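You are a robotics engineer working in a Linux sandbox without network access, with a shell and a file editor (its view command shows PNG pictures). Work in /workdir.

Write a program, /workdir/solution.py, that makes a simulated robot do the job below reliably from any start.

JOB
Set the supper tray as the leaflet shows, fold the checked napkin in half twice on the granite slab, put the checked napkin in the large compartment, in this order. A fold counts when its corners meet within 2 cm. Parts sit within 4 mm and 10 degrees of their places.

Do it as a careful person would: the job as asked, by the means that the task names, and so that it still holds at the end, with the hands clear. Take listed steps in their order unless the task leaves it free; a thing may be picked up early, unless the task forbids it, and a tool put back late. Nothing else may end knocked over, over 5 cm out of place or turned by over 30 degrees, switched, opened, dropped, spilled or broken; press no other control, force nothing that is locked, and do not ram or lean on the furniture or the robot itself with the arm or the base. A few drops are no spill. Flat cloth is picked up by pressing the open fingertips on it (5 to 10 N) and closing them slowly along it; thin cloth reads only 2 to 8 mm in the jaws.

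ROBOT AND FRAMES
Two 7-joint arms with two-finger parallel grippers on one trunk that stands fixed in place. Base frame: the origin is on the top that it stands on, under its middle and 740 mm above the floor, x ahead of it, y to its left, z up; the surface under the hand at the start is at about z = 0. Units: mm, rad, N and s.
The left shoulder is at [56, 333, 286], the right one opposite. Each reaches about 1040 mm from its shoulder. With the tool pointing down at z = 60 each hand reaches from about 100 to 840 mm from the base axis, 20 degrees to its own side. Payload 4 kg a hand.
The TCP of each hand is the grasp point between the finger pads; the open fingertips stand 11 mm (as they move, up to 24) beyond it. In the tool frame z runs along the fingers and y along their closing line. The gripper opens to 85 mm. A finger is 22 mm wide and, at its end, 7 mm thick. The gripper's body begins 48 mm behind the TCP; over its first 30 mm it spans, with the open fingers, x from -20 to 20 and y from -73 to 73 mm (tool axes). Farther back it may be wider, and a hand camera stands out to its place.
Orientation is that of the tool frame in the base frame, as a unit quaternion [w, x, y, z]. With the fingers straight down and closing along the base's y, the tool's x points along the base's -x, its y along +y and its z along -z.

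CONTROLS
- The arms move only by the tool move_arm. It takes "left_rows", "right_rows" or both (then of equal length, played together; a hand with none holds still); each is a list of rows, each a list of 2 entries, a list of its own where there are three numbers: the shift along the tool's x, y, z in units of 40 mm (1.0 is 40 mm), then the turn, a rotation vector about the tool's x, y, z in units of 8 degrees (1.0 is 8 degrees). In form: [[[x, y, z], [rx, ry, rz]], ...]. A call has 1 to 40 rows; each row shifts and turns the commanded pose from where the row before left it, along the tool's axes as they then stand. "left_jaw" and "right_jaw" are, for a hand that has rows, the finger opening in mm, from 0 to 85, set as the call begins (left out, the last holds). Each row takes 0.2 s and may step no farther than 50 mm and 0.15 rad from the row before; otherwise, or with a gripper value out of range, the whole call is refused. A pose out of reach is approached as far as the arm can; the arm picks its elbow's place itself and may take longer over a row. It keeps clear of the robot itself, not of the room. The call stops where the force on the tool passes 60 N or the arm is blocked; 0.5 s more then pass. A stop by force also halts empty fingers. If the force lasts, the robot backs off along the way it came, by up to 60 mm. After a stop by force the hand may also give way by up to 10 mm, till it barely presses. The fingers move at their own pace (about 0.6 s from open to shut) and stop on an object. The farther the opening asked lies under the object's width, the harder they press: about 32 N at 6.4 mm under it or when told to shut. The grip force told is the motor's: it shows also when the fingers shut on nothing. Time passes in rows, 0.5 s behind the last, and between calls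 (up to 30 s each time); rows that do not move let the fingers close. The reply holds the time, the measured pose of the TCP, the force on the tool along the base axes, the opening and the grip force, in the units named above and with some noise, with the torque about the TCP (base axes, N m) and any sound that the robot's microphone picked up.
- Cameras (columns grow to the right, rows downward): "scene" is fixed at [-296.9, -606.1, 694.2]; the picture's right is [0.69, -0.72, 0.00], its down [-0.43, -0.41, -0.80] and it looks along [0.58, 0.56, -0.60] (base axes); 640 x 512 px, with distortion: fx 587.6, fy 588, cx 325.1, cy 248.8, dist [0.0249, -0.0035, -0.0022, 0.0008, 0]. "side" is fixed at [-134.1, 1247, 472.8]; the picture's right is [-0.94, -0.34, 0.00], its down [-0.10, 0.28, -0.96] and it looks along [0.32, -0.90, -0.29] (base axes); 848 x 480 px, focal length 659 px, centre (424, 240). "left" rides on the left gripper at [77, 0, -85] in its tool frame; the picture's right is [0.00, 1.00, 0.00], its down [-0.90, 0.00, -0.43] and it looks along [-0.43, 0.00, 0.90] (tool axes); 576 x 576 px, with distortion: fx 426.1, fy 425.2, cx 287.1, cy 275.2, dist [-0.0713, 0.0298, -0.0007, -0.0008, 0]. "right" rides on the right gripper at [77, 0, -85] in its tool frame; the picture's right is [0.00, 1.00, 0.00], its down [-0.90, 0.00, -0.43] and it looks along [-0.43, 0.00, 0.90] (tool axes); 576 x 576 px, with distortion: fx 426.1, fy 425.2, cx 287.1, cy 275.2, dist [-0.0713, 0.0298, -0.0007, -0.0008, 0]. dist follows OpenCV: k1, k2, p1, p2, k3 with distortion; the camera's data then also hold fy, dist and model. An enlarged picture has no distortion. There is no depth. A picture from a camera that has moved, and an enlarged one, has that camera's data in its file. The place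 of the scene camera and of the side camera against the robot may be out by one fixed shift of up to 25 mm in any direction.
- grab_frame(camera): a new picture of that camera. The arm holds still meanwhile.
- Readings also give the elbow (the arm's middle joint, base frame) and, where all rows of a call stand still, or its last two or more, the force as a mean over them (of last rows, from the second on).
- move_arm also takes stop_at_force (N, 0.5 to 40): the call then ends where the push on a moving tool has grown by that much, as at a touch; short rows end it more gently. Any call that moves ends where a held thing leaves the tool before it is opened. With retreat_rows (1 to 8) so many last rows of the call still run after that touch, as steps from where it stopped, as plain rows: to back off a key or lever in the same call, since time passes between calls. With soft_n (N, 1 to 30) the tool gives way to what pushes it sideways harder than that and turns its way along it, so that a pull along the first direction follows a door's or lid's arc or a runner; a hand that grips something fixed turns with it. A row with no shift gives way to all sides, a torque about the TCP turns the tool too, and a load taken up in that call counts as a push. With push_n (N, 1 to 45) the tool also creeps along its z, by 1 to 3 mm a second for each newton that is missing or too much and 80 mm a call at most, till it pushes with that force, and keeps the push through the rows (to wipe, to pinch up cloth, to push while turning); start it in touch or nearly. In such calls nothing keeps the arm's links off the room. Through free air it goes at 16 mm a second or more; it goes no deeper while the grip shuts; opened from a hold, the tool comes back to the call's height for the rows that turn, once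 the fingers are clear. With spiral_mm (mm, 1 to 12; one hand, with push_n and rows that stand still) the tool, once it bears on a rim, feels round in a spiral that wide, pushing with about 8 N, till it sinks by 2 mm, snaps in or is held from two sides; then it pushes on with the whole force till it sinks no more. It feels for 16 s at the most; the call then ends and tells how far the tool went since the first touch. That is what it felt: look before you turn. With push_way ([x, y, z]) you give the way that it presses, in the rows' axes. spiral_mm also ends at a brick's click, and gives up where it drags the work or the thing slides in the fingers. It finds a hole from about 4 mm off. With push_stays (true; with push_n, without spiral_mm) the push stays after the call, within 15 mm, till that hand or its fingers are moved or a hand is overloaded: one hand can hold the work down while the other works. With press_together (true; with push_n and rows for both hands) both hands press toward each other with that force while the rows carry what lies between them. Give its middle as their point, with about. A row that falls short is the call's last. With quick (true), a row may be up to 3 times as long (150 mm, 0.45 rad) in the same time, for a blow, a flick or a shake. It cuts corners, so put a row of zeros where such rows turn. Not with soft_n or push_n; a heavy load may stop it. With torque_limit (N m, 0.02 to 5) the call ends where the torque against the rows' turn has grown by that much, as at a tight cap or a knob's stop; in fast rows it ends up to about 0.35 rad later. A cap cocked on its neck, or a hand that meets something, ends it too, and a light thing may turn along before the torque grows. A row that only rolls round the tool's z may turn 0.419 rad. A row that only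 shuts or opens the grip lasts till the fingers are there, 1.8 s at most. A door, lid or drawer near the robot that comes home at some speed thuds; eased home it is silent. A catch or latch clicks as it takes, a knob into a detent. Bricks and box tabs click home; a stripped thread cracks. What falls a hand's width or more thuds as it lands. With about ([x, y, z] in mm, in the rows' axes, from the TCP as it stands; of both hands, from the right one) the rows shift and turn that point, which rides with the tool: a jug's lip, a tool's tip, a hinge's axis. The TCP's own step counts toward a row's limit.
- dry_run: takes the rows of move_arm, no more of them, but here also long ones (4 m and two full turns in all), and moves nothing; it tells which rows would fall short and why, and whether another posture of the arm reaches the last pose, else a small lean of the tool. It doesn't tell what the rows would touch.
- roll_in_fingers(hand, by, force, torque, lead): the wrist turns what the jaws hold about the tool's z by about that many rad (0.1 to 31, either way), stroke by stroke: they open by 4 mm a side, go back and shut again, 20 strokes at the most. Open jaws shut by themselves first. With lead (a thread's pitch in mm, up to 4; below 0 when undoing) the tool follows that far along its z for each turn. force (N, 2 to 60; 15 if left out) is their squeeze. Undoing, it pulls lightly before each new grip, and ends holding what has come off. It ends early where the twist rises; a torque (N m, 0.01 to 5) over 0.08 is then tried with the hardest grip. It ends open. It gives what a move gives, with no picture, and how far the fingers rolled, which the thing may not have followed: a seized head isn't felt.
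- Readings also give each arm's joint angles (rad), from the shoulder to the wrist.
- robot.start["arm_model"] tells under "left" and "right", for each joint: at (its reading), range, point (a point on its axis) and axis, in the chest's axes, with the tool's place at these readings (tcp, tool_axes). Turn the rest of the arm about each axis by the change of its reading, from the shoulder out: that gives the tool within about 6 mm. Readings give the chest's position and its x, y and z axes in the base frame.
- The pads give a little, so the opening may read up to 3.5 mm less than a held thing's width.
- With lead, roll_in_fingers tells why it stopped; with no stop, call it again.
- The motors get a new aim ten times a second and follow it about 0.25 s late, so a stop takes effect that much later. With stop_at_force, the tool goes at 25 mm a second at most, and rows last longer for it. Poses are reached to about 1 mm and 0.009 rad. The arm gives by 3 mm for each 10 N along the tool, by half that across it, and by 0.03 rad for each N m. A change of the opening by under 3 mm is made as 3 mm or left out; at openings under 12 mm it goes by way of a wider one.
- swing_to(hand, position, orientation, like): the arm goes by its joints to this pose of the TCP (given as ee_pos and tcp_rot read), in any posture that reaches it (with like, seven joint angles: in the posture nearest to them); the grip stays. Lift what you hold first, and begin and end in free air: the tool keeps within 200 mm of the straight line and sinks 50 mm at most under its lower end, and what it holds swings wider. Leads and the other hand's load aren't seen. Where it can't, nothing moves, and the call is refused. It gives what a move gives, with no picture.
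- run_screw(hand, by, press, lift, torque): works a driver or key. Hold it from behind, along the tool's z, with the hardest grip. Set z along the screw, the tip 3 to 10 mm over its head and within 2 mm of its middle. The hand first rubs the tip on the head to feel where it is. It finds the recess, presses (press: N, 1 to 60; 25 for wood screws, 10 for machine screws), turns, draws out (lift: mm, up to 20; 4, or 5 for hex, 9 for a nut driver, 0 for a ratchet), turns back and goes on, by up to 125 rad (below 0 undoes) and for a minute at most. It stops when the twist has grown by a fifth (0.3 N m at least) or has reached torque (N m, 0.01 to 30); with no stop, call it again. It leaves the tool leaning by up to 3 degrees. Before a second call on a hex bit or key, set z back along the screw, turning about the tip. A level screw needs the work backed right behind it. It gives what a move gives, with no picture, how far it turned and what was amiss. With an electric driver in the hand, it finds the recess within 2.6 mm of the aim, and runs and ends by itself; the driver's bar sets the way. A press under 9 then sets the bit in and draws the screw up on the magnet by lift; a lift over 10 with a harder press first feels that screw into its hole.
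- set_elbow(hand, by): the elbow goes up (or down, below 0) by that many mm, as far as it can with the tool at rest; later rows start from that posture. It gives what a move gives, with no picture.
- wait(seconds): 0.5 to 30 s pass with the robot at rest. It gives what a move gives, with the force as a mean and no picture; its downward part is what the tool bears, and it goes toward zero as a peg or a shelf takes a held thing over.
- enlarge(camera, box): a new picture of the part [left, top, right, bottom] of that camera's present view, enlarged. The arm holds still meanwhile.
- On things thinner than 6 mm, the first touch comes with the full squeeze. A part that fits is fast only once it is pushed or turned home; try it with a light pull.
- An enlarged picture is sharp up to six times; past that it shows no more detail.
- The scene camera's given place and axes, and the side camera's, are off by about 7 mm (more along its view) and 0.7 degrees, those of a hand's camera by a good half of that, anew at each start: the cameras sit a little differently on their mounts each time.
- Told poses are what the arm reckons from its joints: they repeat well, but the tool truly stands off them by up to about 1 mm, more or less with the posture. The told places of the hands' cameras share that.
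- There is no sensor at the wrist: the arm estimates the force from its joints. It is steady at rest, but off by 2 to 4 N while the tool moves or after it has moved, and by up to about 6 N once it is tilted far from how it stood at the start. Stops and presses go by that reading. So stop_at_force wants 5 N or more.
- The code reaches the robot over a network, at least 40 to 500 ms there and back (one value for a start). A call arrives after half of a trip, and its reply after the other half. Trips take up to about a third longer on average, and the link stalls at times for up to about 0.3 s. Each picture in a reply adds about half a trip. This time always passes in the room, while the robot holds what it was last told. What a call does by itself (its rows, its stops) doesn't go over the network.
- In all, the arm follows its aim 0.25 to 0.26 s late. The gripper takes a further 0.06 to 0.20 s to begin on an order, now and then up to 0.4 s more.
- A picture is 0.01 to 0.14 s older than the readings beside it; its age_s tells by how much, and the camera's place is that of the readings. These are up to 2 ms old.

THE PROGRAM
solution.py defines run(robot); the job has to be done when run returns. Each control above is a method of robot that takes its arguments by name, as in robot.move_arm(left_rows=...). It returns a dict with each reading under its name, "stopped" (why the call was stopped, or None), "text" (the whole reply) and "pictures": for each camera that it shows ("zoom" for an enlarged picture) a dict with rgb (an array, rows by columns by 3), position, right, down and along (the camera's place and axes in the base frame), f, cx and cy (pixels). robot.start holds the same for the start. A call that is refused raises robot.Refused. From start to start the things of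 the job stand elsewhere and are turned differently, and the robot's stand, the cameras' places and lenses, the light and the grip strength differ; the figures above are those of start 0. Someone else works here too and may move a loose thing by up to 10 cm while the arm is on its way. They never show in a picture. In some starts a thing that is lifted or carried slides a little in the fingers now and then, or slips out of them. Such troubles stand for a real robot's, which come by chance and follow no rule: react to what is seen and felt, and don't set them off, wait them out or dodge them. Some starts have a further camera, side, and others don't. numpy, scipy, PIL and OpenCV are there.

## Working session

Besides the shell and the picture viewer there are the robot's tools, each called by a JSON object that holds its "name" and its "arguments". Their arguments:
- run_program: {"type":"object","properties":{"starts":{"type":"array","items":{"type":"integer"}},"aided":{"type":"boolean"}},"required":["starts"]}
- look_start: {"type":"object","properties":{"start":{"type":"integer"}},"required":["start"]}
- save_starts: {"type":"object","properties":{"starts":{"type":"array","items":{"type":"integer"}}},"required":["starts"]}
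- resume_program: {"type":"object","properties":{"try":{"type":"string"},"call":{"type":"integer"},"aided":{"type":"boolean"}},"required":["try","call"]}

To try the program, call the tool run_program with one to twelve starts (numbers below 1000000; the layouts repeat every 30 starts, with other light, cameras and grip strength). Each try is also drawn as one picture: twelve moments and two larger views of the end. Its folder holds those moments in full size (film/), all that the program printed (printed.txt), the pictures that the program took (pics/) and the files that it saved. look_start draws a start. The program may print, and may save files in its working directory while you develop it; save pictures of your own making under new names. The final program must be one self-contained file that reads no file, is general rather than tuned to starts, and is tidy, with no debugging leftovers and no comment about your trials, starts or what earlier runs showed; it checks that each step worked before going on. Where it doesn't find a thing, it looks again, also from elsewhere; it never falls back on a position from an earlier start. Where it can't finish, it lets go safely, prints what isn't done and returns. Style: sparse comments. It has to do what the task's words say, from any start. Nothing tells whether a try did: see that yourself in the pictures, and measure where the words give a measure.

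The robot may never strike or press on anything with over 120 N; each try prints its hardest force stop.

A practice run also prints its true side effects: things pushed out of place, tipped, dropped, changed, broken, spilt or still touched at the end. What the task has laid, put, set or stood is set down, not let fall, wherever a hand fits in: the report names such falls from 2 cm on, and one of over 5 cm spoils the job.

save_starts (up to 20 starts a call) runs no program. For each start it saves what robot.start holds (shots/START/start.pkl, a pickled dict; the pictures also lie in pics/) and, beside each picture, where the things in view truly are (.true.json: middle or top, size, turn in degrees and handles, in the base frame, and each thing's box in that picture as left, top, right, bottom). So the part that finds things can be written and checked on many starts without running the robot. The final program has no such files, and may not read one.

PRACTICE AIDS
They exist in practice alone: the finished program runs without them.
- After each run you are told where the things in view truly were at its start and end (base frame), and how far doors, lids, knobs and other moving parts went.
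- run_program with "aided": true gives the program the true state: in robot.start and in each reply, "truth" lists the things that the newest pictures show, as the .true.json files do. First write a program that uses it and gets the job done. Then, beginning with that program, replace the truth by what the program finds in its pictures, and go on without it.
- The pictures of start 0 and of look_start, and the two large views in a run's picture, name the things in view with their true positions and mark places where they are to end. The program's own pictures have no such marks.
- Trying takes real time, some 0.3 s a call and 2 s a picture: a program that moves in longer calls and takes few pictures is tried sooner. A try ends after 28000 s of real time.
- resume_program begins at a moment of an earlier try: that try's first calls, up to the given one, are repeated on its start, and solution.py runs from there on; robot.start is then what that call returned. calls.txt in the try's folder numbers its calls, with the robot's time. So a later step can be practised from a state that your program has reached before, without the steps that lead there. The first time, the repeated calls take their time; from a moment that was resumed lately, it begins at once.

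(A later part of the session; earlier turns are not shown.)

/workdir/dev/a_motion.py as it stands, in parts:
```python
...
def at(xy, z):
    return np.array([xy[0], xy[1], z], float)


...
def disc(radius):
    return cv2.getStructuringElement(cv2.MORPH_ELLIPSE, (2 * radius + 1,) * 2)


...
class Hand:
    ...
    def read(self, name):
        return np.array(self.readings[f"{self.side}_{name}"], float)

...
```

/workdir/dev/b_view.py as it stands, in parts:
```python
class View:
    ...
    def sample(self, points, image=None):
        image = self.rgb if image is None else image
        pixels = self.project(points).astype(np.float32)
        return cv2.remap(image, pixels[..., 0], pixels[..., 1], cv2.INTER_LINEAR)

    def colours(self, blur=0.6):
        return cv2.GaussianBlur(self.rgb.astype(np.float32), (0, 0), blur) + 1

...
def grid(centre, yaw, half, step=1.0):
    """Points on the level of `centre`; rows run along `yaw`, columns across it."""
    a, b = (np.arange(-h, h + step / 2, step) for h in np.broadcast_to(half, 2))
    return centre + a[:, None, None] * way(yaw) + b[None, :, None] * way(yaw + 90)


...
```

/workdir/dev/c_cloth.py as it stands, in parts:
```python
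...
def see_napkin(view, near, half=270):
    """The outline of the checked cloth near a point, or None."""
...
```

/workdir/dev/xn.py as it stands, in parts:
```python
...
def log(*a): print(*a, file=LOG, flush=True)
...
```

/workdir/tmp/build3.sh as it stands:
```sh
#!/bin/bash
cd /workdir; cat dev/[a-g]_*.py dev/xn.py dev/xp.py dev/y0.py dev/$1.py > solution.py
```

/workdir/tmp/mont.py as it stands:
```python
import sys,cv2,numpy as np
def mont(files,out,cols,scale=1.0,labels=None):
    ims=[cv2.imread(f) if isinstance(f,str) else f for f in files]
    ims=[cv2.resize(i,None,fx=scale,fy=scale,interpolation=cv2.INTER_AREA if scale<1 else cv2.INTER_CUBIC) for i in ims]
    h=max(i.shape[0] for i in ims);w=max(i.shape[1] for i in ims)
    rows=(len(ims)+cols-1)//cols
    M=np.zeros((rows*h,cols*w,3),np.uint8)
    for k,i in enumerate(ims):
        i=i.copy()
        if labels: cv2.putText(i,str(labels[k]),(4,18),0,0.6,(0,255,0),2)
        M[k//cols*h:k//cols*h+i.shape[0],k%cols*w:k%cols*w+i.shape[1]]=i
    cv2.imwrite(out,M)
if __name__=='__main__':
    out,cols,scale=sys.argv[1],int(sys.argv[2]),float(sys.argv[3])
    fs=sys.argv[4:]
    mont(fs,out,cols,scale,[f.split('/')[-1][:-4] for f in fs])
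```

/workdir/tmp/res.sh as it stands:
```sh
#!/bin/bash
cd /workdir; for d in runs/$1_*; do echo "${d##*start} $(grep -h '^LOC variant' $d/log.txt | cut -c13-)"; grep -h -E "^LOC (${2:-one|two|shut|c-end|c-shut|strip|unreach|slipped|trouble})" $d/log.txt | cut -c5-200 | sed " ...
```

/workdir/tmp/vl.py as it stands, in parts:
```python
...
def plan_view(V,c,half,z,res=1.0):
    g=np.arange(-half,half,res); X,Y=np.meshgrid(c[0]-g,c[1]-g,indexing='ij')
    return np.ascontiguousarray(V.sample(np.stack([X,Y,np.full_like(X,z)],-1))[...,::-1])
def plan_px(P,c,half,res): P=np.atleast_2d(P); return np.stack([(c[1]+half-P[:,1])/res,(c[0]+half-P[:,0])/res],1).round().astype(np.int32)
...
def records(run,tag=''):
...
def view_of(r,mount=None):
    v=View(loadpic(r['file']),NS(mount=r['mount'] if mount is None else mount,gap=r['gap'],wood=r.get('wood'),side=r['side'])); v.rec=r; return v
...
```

```bash
cd /workdir; ls -la dev/y*.py tmp/build3.sh tmp/res.sh solution.py; cat tmp/mock.py; ls runs | tail -3
```

```text
-rw-r--r-- 1 agent agent  6495 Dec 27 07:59 dev/y0.py
-rw-r--r-- 1 agent agent  1001 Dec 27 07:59 dev/y1.py
-rw-r--r-- 1 agent agent 84702 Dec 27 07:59 solution.py
-rw-r--r-- 1 agent agent    98 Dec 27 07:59 tmp/build3.sh
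-rw-r--r-- 1 agent agent   303 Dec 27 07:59 tmp/res.sh
import pickle,sys,os,importlib.util,numpy as np,json,cv2,time
from scipy.spatial.transform import Rotation
spec=importlib.util.spec_from_file_location('solution','/workdir/solution.py')
os.makedirs('/workdir/tmp/mk_start%s'%sys.argv[1],exist_ok=True); os.chdir('/workdir/tmp/mk_start%s'%sys.argv[1]); open('log.txt','w').close()
S=importlib.util.module_from_spec(spec); spec.loader.exec_module(S)
class Robot:
    class Refused(Exception): pass
    def __init__(s,n):
        s.start=pickle.load(open('/workdir/shots/%d/start.pkl'%(n%30),'rb')); s.r=dict(s.start); s.ch={h:S.Chain(s.start,h) for h in('left','right')}; s.n=0
        s.t0=list({t['name']:t for c in ('right','left','scene','side') for t in json.load(open('/workdir/shots/%d/pics/000_%s.true.json'%(n%30,c)))['things']}.values()); s.held=None
        s.c=np.array([t for t in s.t0 if t['name']=='checked napkin'][0]['own_corners']); s.start['truth']=s.truth(); s.rows=0
    def truth(s):
        out=[dict(t) for t in s.t0]
        for t in out:
            if t['name']=='checked napkin': t['own_corners']=s.c.tolist()
        return out
    def out(s,text=""):
        s.c[:,2]=30 if os.environ.get("UP") else s.c[:,2]
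        s.r.update(text=text,stopped=None,truth=s.truth()); return dict(s.r)
    def put(s,h,p,R,q):
        x,y,z,w=Rotation.from_matrix(R).as_quat(); s.r[h+'_ee_pos']=p.round(1).tolist(); s.r[h+'_tcp_rot']=[w,x,y,z]; s.r[h+'_joint angles']=q.tolist()
    def move_arm(s,**k):
        for h in('left','right'):
            if h+'_rows' not in k: continue
            p=np.array(s.r[h+'_ee_pos'])
            w,x,y,z=s.r[h+'_tcp_rot']; R=Rotation.from_quat([x,y,z,w]).as_matrix()
            W={'soup cup':5,'soup cup cover':22,'relish dish':51,'salt pot':31,'pepper pot':31,'beech soup spoon':12}
            near=min((t for t in s.t0 if t['name'] in W),key=lambda t:abs(np.linalg.norm((t['centre']-p-15*R[:,2])[:2])-39*(t['name']=='soup cup')))
            if s.held and k.get(h+'_jaw',0)>5:
                t=s.held[0]; z0=66 if 'cover' in t['name'] else 6; t['centre'][2]=z0+t['size'][2]/2; t['foot_top_z']=[z0,z0+t['size'][2]]; s.held=None; s.r[h+'_finger_gap']=k[h+'_jaw']
            elif k.get(h+'_jaw',9)<5 and np.linalg.norm(near['centre']-p)<75:
                s.held=(near,R.T@(near['centre']-p),near['yaw']-S.heading(R[:,1])); s.r[h+'_finger_gap']=W[near['name']]
            elif h+'_jaw' in k:
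                if s.r[h+'_finger_gap']>5 and k[h+'_jaw']<5: s.g=p
                if s.r[h+'_finger_gap']<5 and k[h+'_jaw']>5 and p[2]<80:
                    d=(p-s.g)[:2]; ax=int(abs(d[1])>abs(d[0])); sg=np.sign(d[ax]); c=s.c.copy()
                    if s.n<2:
                        for i in range(4):
                            if (c[i,ax]-c[:,ax].mean())*sg<0:
                                j=min((j for j in range(4) if (c[j,ax]-c[:,ax].mean())*sg>0),key=lambda j:abs(c[j,1-ax]-c[i,1-ax])); s.c[i]=c[j]
                        s.c[:,ax]-=20*sg
                    s.n+=1
                s.r[h+'_finger_gap']=max(k[h+'_jaw'],4.0)
            w,x,y,z=s.r[h+'_tcp_rot']; R=Rotation.from_quat([x,y,z,w]).as_matrix(); q=np.array([s.r[h+'_joint angles']])
            assert 1<=len(k[h+'_rows'])<=40
            for d,r in k[h+'_rows']:
                assert np.linalg.norm(d)*40<=50 and np.linalg.norm(r)*8<=8.6; s.rows+=1
                p=p+R@np.array(d)*40; R=R@Rotation.from_rotvec(np.radians(8*np.array(r))).as_matrix(); q,_,_=s.ch[h].approach(q,(p,R),3)
            s.put(h,p,R,q[0])
            if s.held: t=s.held[0]; t['centre']=(p+R@s.held[1]).tolist(); t['yaw']=s.held[2]+S.heading(R[:,1])
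        return s.out()
    def swing_to(s,hand,position,orientation,like):
        w,x,y,z=orientation; s.put(hand,np.array(position),Rotation.from_quat([x,y,z,w]).as_matrix(),np.array(like)); return s.out()
    def grab_frame(s,camera): return {'pictures':{camera:s.start['pictures'].get(camera)},'truth':s.truth(),'text':''}
    def enlarge(s,camera,box): return {'pictures':{'zoom':s.start['pictures'].get(camera)},'truth':s.truth(),'text':''}
R=Robot(int(sys.argv[1]))
def fake(view,near,half=270):
    c=R.c.copy(); lo,hi=c.min(0),c.max(0); mid=np.array([t for t in R.t0 if t['name']=='granite slab'][0]['top'])
    for ax in (0,1):
        if hi[ax]-lo[ax]<100:
            if lo[ax]>mid[ax]: lo[ax]=hi[ax]-157
            else: hi[ax]=lo[ax]+157
    ce=(lo+hi)/2; sz=(hi-lo)/2
    O=S.Outline(ce,0,[np.array([ce+sz[k%2]*S.way(90*k)+t*S.way(90*k+90) for t in np.arange(-sz[1-k%2]+12,sz[1-k%2]-12,3)]) for k in range(4)]); O.whole=True; return O
S.see_napkin=fake; S.fit_tray=lambda v,p,m,c,**k:(p,m,1.0)
t=time.time(); S.run(R); print('cpu %.1f rows %d'%(time.time()-t,R.rows),end=' ')
028_start5497
029_start5462
029_start5483
```

{"name": "run_program", "arguments": {"starts": [5521,5581], "aided": true}}

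```text
start 5521: the program ran to its end; ended at 72 s after 25 calls; force stops 0; side effects: none; picture: runs/030_start5521/film.png
truly, at the start (base frame, mm): soup cup middle [119.0, -215.0, 34.0], turned -61.0 degrees; soup cup cover middle [304.0, -238.0, 17.0], turned -103.0 degrees; salt pot middle [503.0, -54.0, 27.0], turned 155.0 degrees; pepper pot middle [505.0, -152.0, 27.0], turned -71.0 degrees; relish dish middle [434.0, -202.0, 16.0], turned -82.0 degrees; beech soup spoon middle [233.0, -122.0, 7.0], turned -121.0 degrees; checked napkin middle [371.0, -806.0, 8.0], its own corners [[209.0, -634.0, 9.0], [202.0, -958.0, 9.0], [525.0, -972.0, 9.0], [532.0, -648.0, 9.0]], 100% lying open; granite slab top [371.0, -806.0, 8.0], turned -91.0 degrees; large compartment top [301.0, -404.0, 6.0], turned -91.0 degrees; supper tray middle [357.0, -435.0, 9.0], turned -91.0 degrees; empanada middle [422.0, 59.0, 23.0], turned -88.0 degrees; leaflet middle [646.0, -390.0, 133.0], turned -91.0 degrees; empanada middle [340.0, 60.0, 23.0], turned -97.0 degrees; walnut board middle [340.0, 60.0, 6.0], turned -91.0 degrees; empanada middle [258.0, 61.0, 23.0], turned -86.0 degrees; white pizza box inner wall middle [352.0, 198.0, 2.0], turned to 0.0 degrees (shut 90.0, open 0.0)
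truly, at the end (base frame, mm): soup cup middle [119.0, -215.0, 34.0], turned -61.0 degrees; soup cup cover middle [304.0, -238.0, 17.0], turned -103.0 degrees; salt pot middle [503.0, -54.0, 27.0], turned 155.0 degrees; pepper pot middle [505.0, -152.0, 27.0], turned -71.0 degrees; relish dish middle [434.0, -202.0, 16.0], turned -82.0 degrees; beech soup spoon middle [233.0, -122.0, 7.0], turned -121.0 degrees; checked napkin middle [360.0, -740.0, 12.0], its own corners [[196.0, -654.0, 9.0], [202.0, -664.0, 22.0], [494.0, -768.0, 9.0], [519.0, -658.0, 9.0]], 51% lying open; granite slab top [371.0, -806.0, 8.0], turned -91.0 degrees; large compartment top [301.0, -404.0, 6.0], turned -91.0 degrees
truly, parts that move: white pizza box inner wall turns from 90 (shut) to 0 (open) degrees: 0 at the start, 0 to 0 on the way, 0 at the end; white pizza box left lid wing turns from 90 (shut) to 0 (open) degrees: 0 at the start, 0 to 0 on the way, 0 at the end; white pizza box lid turns from 90 (shut) to 0 (open) degrees: 0 at the start, 0 to 0 on the way, 0 at the end; white pizza box right lid wing turns from 90 (shut) to 0 (open) degrees: 0 at the start, 0 to 0 on the way, 0 at the end; white pizza box back wall turns from 90 (shut) to 0 (open) degrees: -0 at the start, -0 to -0 on the way, -0 at the end; white pizza box right back ear turns from 90 (shut) to 0 (open) degrees: 0 at the start, 0 to 0 on the way, 0 at the end

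start 5581: the program ran to its end; ended at 66 s after 23 calls; force stops 0; side effects: none; picture: runs/030_start5581/film.png
truly, at the start (base frame, mm): soup cup middle [119.0, -215.0, 34.0], turned -61.0 degrees; soup cup cover middle [304.0, -238.0, 17.0], turned -103.0 degrees; salt pot middle [503.0, -54.0, 27.0], turned 155.0 degrees; pepper pot middle [505.0, -152.0, 27.0], turned -71.0 degrees; relish dish middle [434.0, -202.0, 16.0], turned -82.0 degrees; beech soup spoon middle [233.0, -122.0, 7.0], turned -121.0 degrees; checked napkin middle [371.0, -806.0, 8.0], its own corners [[209.0, -634.0, 9.0], [202.0, -958.0, 9.0], [525.0, -972.0, 9.0], [532.0, -648.0, 9.0]], 100% lying open; granite slab top [371.0, -806.0, 8.0], turned -91.0 degrees; large compartment top [301.0, -404.0, 6.0], turned -91.0 degrees; empanada middle [422.0, 59.0, 23.0], turned -88.0 degrees; supper tray middle [357.0, -435.0, 9.0], turned -91.0 degrees; empanada middle [340.0, 60.0, 23.0], turned -97.0 degrees; walnut board middle [340.0, 60.0, 6.0], turned -91.0 degrees; leaflet middle [646.0, -390.0, 133.0], turned -91.0 degrees; empanada middle [258.0, 61.0, 23.0], turned -86.0 degrees; white pizza box right front ear middle [468.0, 249.0, 2.0], turned to -0.0 degrees (shut 90.0, open 0.0)
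truly, at the end (base frame, mm): soup cup middle [119.0, -215.0, 34.0], turned -61.0 degrees; soup cup cover middle [304.0, -238.0, 17.0], turned -103.0 degrees; salt pot middle [503.0, -54.0, 27.0], turned 155.0 degrees; pepper pot middle [505.0, -152.0, 27.0], turned -71.0 degrees; relish dish middle [434.0, -202.0, 16.0], turned -82.0 degrees; beech soup spoon middle [233.0, -122.0, 7.0], turned -121.0 degrees; checked napkin middle [362.0, -739.0, 11.0], its own corners [[195.0, -654.0, 9.0], [206.0, -659.0, 17.0], [509.0, -745.0, 10.0], [519.0, -659.0, 9.0]], 51% lying open; granite slab top [371.0, -806.0, 8.0], turned -91.0 degrees; large compartment top [301.0, -404.0, 6.0], turned -91.0 degrees
truly, parts that move: white pizza box right front ear turns from 90 (shut) to 0 (open) degrees: -0 at the start, -0 to -0 on the way, -0 at the end; white pizza box left lid wing turns from 90 (shut) to 0 (open) degrees: 0 at the start, 0 to 0 on the way, 0 at the end; white pizza box lid turns from 90 (shut) to 0 (open) degrees: 0 at the start, 0 to 0 on the way, 0 at the end; white pizza box left back ear turns from 90 (shut) to 0 (open) degrees: 0 at the start, 0 to 0 on the way, 0 at the end; white pizza box back wall turns from 90 (shut) to 0 (open) degrees: -0 at the start, -0 to -0 on the way, -0 at the end
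```

```bash
cd /workdir; bash tmp/res.sh 030 'vis|one|two|shut|c-end|c-shut|strip|unreach|slipped|trouble'
```

```text
5521 0 ('c', 16, 32, -2, 'S') (40, 10, 'S')
   vis [[-1,-3],[1,-1],[-1,-3],[1,2]] K3 [-4,324]
   shut [[19,-16],[319,-11],[-15,302],[307,313]] top 24 [35,-318] [12,-324] sp 458 {gap: 2.0,t: (38,30)}
   one [[-9,297],[286,202],[-15,306],[307,313]] top 32 [6,-10] [-21,-111] sp 323 
5581 0 ('e', 30, 42, 4, 2, 0) (32, 10, 'S')
   vis [[-1,-1],[2,-1],[3,0],[6,0]] K3 [-4,325]
   shut [[21,-16],[318,-9],[-19,299],[304,314]] top 23 [39,-316] [13,-323] sp 456 {gap: 2.0,t: (38,30)}
   one [[-9,300],[298,227],[-20,304],[304,314]] top 31 [11,-5] [-6,-86] sp 326 
```

```bash
cd /workdir; python tmp/mont.py tmp/m1.png 4 0.7 $(ls runs/030_start5521/pics/0*right.png | tail -4) $(ls runs/030_start5581/pics/0*right.png | tail -4); grep -h "^LOC held" runs/030*/log.txt; grep -v LOC runs/030_start5581/log.txt | tail -9 | cut -c1-260
```

```text
LOC held [[2, 235], [287, 202], [-15, 303], [308, 312]] top 33 [17, -68] [-20, -110] sp 323 
LOC held [[3, 236], [298, 226], [-19, 300], [304, 314]] top 33 [22, -64] [-6, -87] sp 325 
45.1 move_arm right {'right_rows': 9, 'right_jaw': 36.0} -> [276.9, -942.3, 83.7] F [-1.4, 1.0, -0.3] T [-0.24, -0.22, 0.02] gap 36.5 0.1 q [-1.54, 1.18, -0.94, 0.91, 0.87, 1.37, 0.79]  real 3.0
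46.6 move_arm right {'right_rows': 3, 'right_jaw': 36.0} -> [275.9, -941.5, 33.7] F [0.2, 0.5, 0.5] T [0.12, 0.14, 0.09] gap 36.5 0.0 q [-1.55, 1.24, -0.93, 0.96, 0.91, 1.29, 0.75]  real 1.7
48.1 move_arm right {'right_rows': 3, 'push_n': 7} -> [275.6, -942.4, 31.5] F [-2.0, 2.4, 6.6] T [0.19, -0.08, 0.09] gap 36.8 1.9 q [-1.55, 1.25, -0.92, 0.95, 0.91, 1.29, 0.76]  real 3.8
49.8 move_arm right {'right_rows': 2, 'push_n': 7, 'right_jaw': 0.0} -> [276.2, -942.2, 32.7] F [-0.5, 2.4, 6.9] T [0.0, 0.08, 0.05] gap 2.0 40.9 q [-1.55, 1.25, -0.92, 0.95, 0.91, 1.28, 0.75]  real 6.6
pinched 2.0
56.4 move_arm right {'right_rows': 25} -> [271.9, -680.8, 36.5] F [0.8, 0.5, 0.6] T [0.04, 0.12, -0.02] gap 2.0 41.0 q [-1.12, 0.7, -0.38, 2.44, 2.3, 0.65, -1.18]  real 27.3
58.5 move_arm right {'right_rows': 1, 'right_jaw': 22.0} -> [271.9, -681.4, 37.2] F [1.1, -0.4, 0.9] T [-0.04, -0.02, -0.08] gap 22.0 0.0 q [-1.12, 0.7, -0.38, 2.44, 2.3, 0.64, -1.18]  real 5.2
60.3 move_arm right {'right_rows': 4} -> [268.6, -668.9, 129.1] F [0.8, 0.7, -1.0] T [-0.15, 0.14, -0.02] gap 22.0 0.1 q [-0.92, 0.32, -0.12, 2.41, 1.73, 0.3, -0.63]  real 6.5
64.9 move_arm right {'right_rows': 10, 'right_jaw': 85.0} -> [305.5, -745.0, 380.9] F [-1.6, -0.8, 1.3] T [0.09, -0.11, 0.05] gap 84.8 0.0 q [-1.7, 0.44, -0.86, 1.24, 0.14, 1.45, 0.88]  real 4.6
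```

View /workdir/tmp/m1.png

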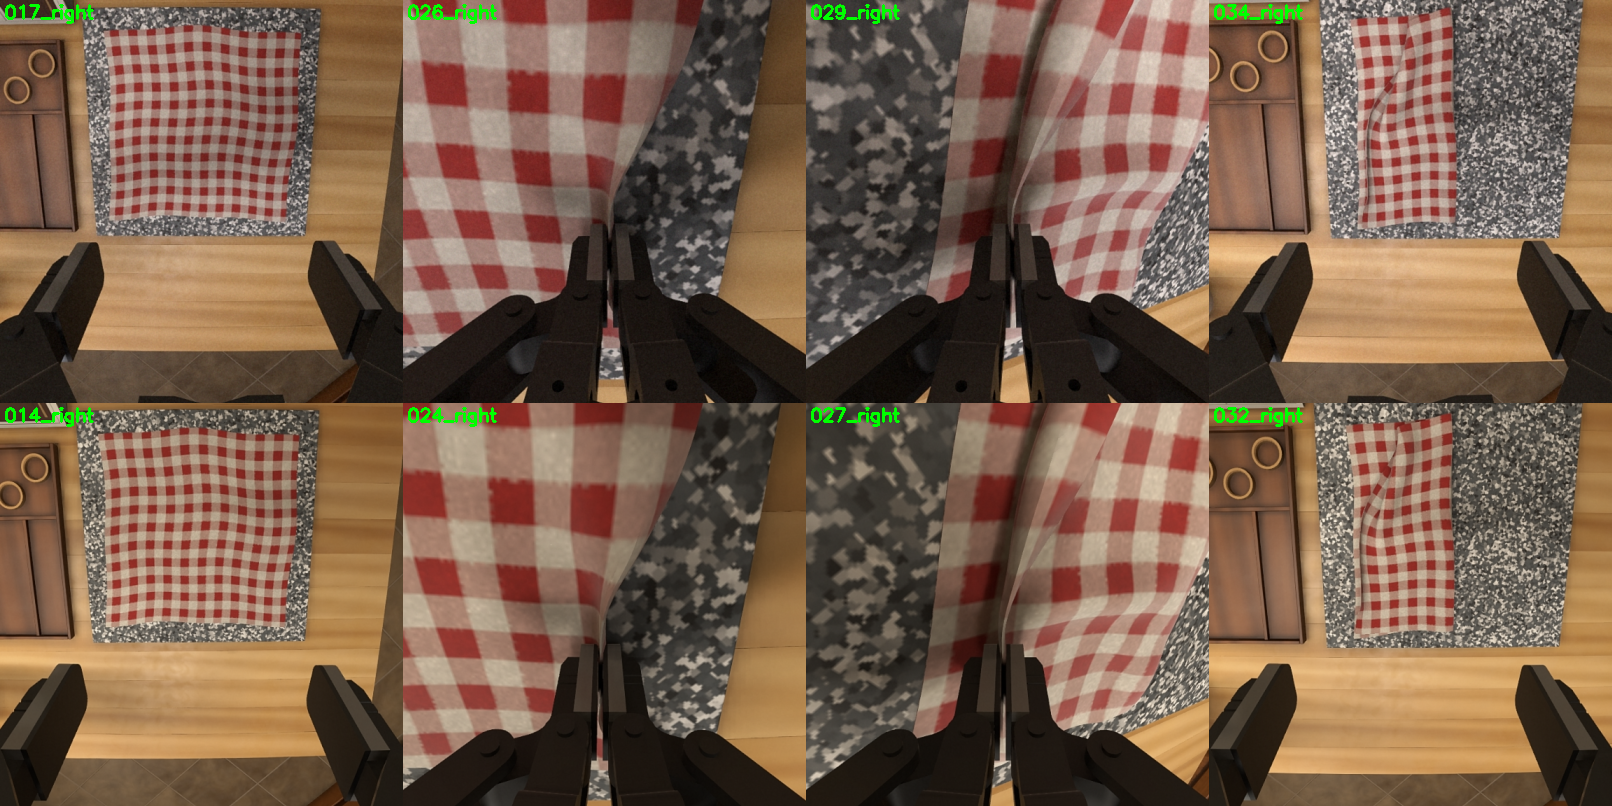

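```bash
cd /workdir; cat > tmp/t30.py <<'E'
exec(open('/workdir/tmp/vl.py').read())
R=records('030_start5581'); ims=[]
for r in R:
    if r['tag'] in('flat','shut','one'): ims.append(plan_view(view_of(r),np.array([365,-803]),185,9.5 if r['tag']!='one' else 11.5,0.7))
mont(ims,'/workdir/tmp/m1.png',3)
E
python tmp/t30.py
```

```text
(no output)
```

View /workdir/tmp/m1.png

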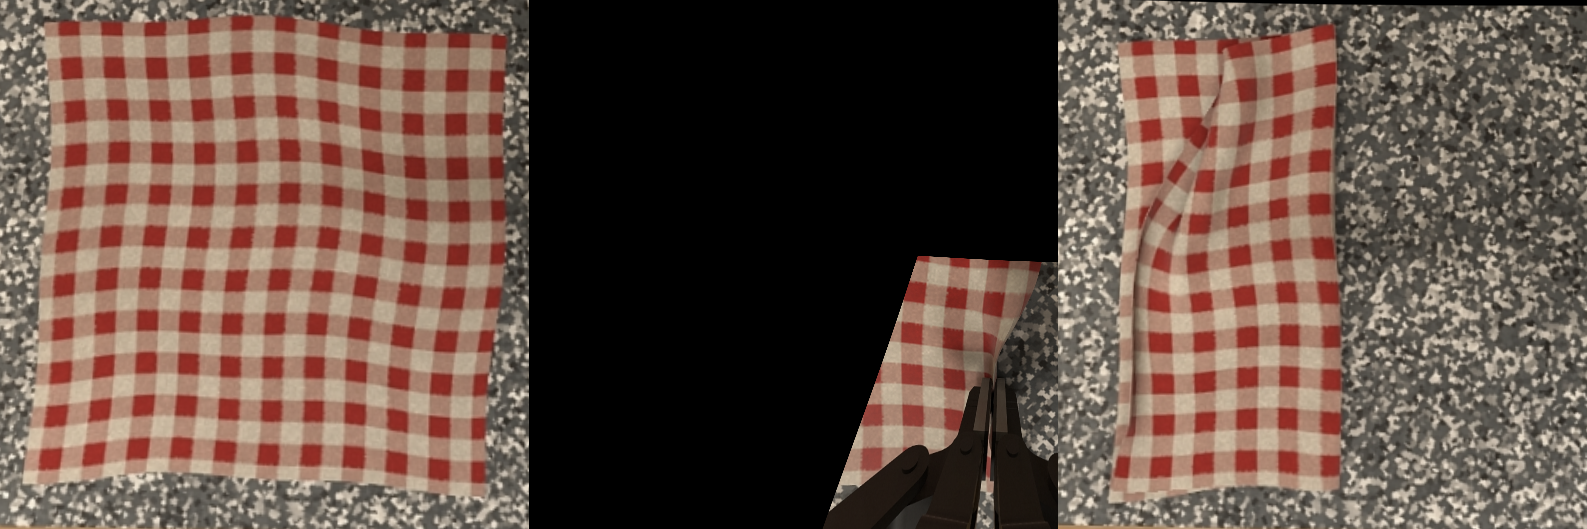

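```bash
cd /workdir; cat > tmp/t31.py <<'E'
exec(open('/workdir/tmp/vl.py').read())
r=[r for r in records('030_start5521') if r['tag']=='flat'][0]; V=view_of(r)
C=np.array(r['truth']['checked napkin']['own_corners']); c=C.mean(0)
P=grid(at(c,9.5),0,200); rgb=V.sample(P,V.colours()); O=see_napkin(V,at(c,9.5))
m=np.zeros(P.shape[:2],np.uint8); cv2.fillPoly(m,[np.int32((O.points-P[0,0])[:,1::-1])],1); m=cv2.erode(m,disc(2))
s=np.log(rgb[...,0]/rgb[...,1]); s=(s-s[m>0].mean())*m
T=323.5/11; ph=[]
for ax in (0,1):
    t=P[...,ax]-c[ax]; z=s*np.exp(-2j*np.pi*t/T); z=ndimage.gaussian_filter(z.real,15)+1j*ndimage.gaussian_filter(z.imag,15)
    a=np.angle(z); a[:,200]=np.unwrap(a[:,200]); a=np.unwrap(a-a[:,200:201]+0,axis=1); a=a-a[:,200:201]+np.unwrap(np.angle(z)[:,200])[:,None]
    ph.append(t+a*T/2/np.pi)
inner=cv2.erode(m,disc(16))>0
M=np.stack([p[inner] for p in ph],1)[::7]; X=(P[inner][:,:2]-c[:2])[::7]
def basis(M,d=6): return np.stack([(M[:,0]/160)**i*(M[:,1]/160)**j for i in range(d+1) for j in range(d+1-i)],1)
# material origin from the corners
from scipy.optimize import least_squares
sg=np.array([[-1,1],[-1,-1],[1,-1],[1,1]])*161.75
W=np.linalg.lstsq(basis(M,3),X,rcond=None)[0]
o=least_squares(lambda o:(basis(sg+o,3)@W-(C[:,:2]-c[:2])).ravel(),M.mean(0)).x; M=M-o; print(o)
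Mx=np.vstack([M,np.repeat(sg,60,0)]); Xx=np.vstack([X,np.repeat(C[:,:2]-c[:2],60,0)])
B=basis(Mx,6); W=np.linalg.solve(B.T@B+1e-2*np.eye(B.shape[1]),B.T@Xx); print('rms',np.abs(B@W-Xx).std(),np.abs(B@W-Xx).max())
np.save('/workdir/tmp/restW.npy',W)
g=np.linspace(-161.75,161.75,18); G=np.stack(np.meshgrid(g,g,indexing='ij'),-1).reshape(-1,2); R=(basis(G)@W).reshape(18,18,2); np.save('/workdir/tmp/rest.npy',R)
D=R-G.reshape(18,18,2); print(D[::2,::2,0].round().astype(int)); print(D[::2,::2,1].round().astype(int))
im=plan_view(V,c,185,9.5,0.4)
for p in plan_px(R.reshape(-1,2)+c[:2],c,185,0.4): cv2.circle(im,tuple(map(int,p)),2,(255,0,0),-1)
cv2.imwrite('/workdir/tmp/m1.png',im)
E
python tmp/t31.py
```

```text
[-3.8  5.7]
rms 0.4505083981801379 4.757546881793985
[[-3 -2  2  6  7  9 10 12  8]
 [-3 -2  2  6  8  8  8  8  2]
 [-2 -2  3  7  9  9  9  8  2]
 [ 1 -1  3  8 10 11 10  9  4]
 [ 3  0  3  8 11 11 11 10  7]
 [ 6  1  4  8 11 11 11 10  8]
 [10  2  4  9 11 12 11 10  9]
 [12  3  5 10 13 13 12 11 10]
 [ 7 -2  2  9 13 13 11  9  8]]
[[  6   0   0   1   3   6   9  12  11]
 [  4  -1  -1  -1   0   0   1   2   0]
 [  1  -2  -2  -1  -1  -1   0   0  -1]
 [ -4  -6  -5  -4  -4  -3  -2  -1  -1]
 [ -8 -11  -9  -8  -8  -7  -6  -4  -4]
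 [-10 -13 -12 -11 -11 -10  -9  -8  -7]
 [ -8 -12 -12 -11 -11 -11 -10  -9  -9]
 [ -4  -9 -10  -9  -9  -8  -8  -8  -8]
 [ -4 -10 -10  -9  -8  -6  -5  -5  -6]]
```

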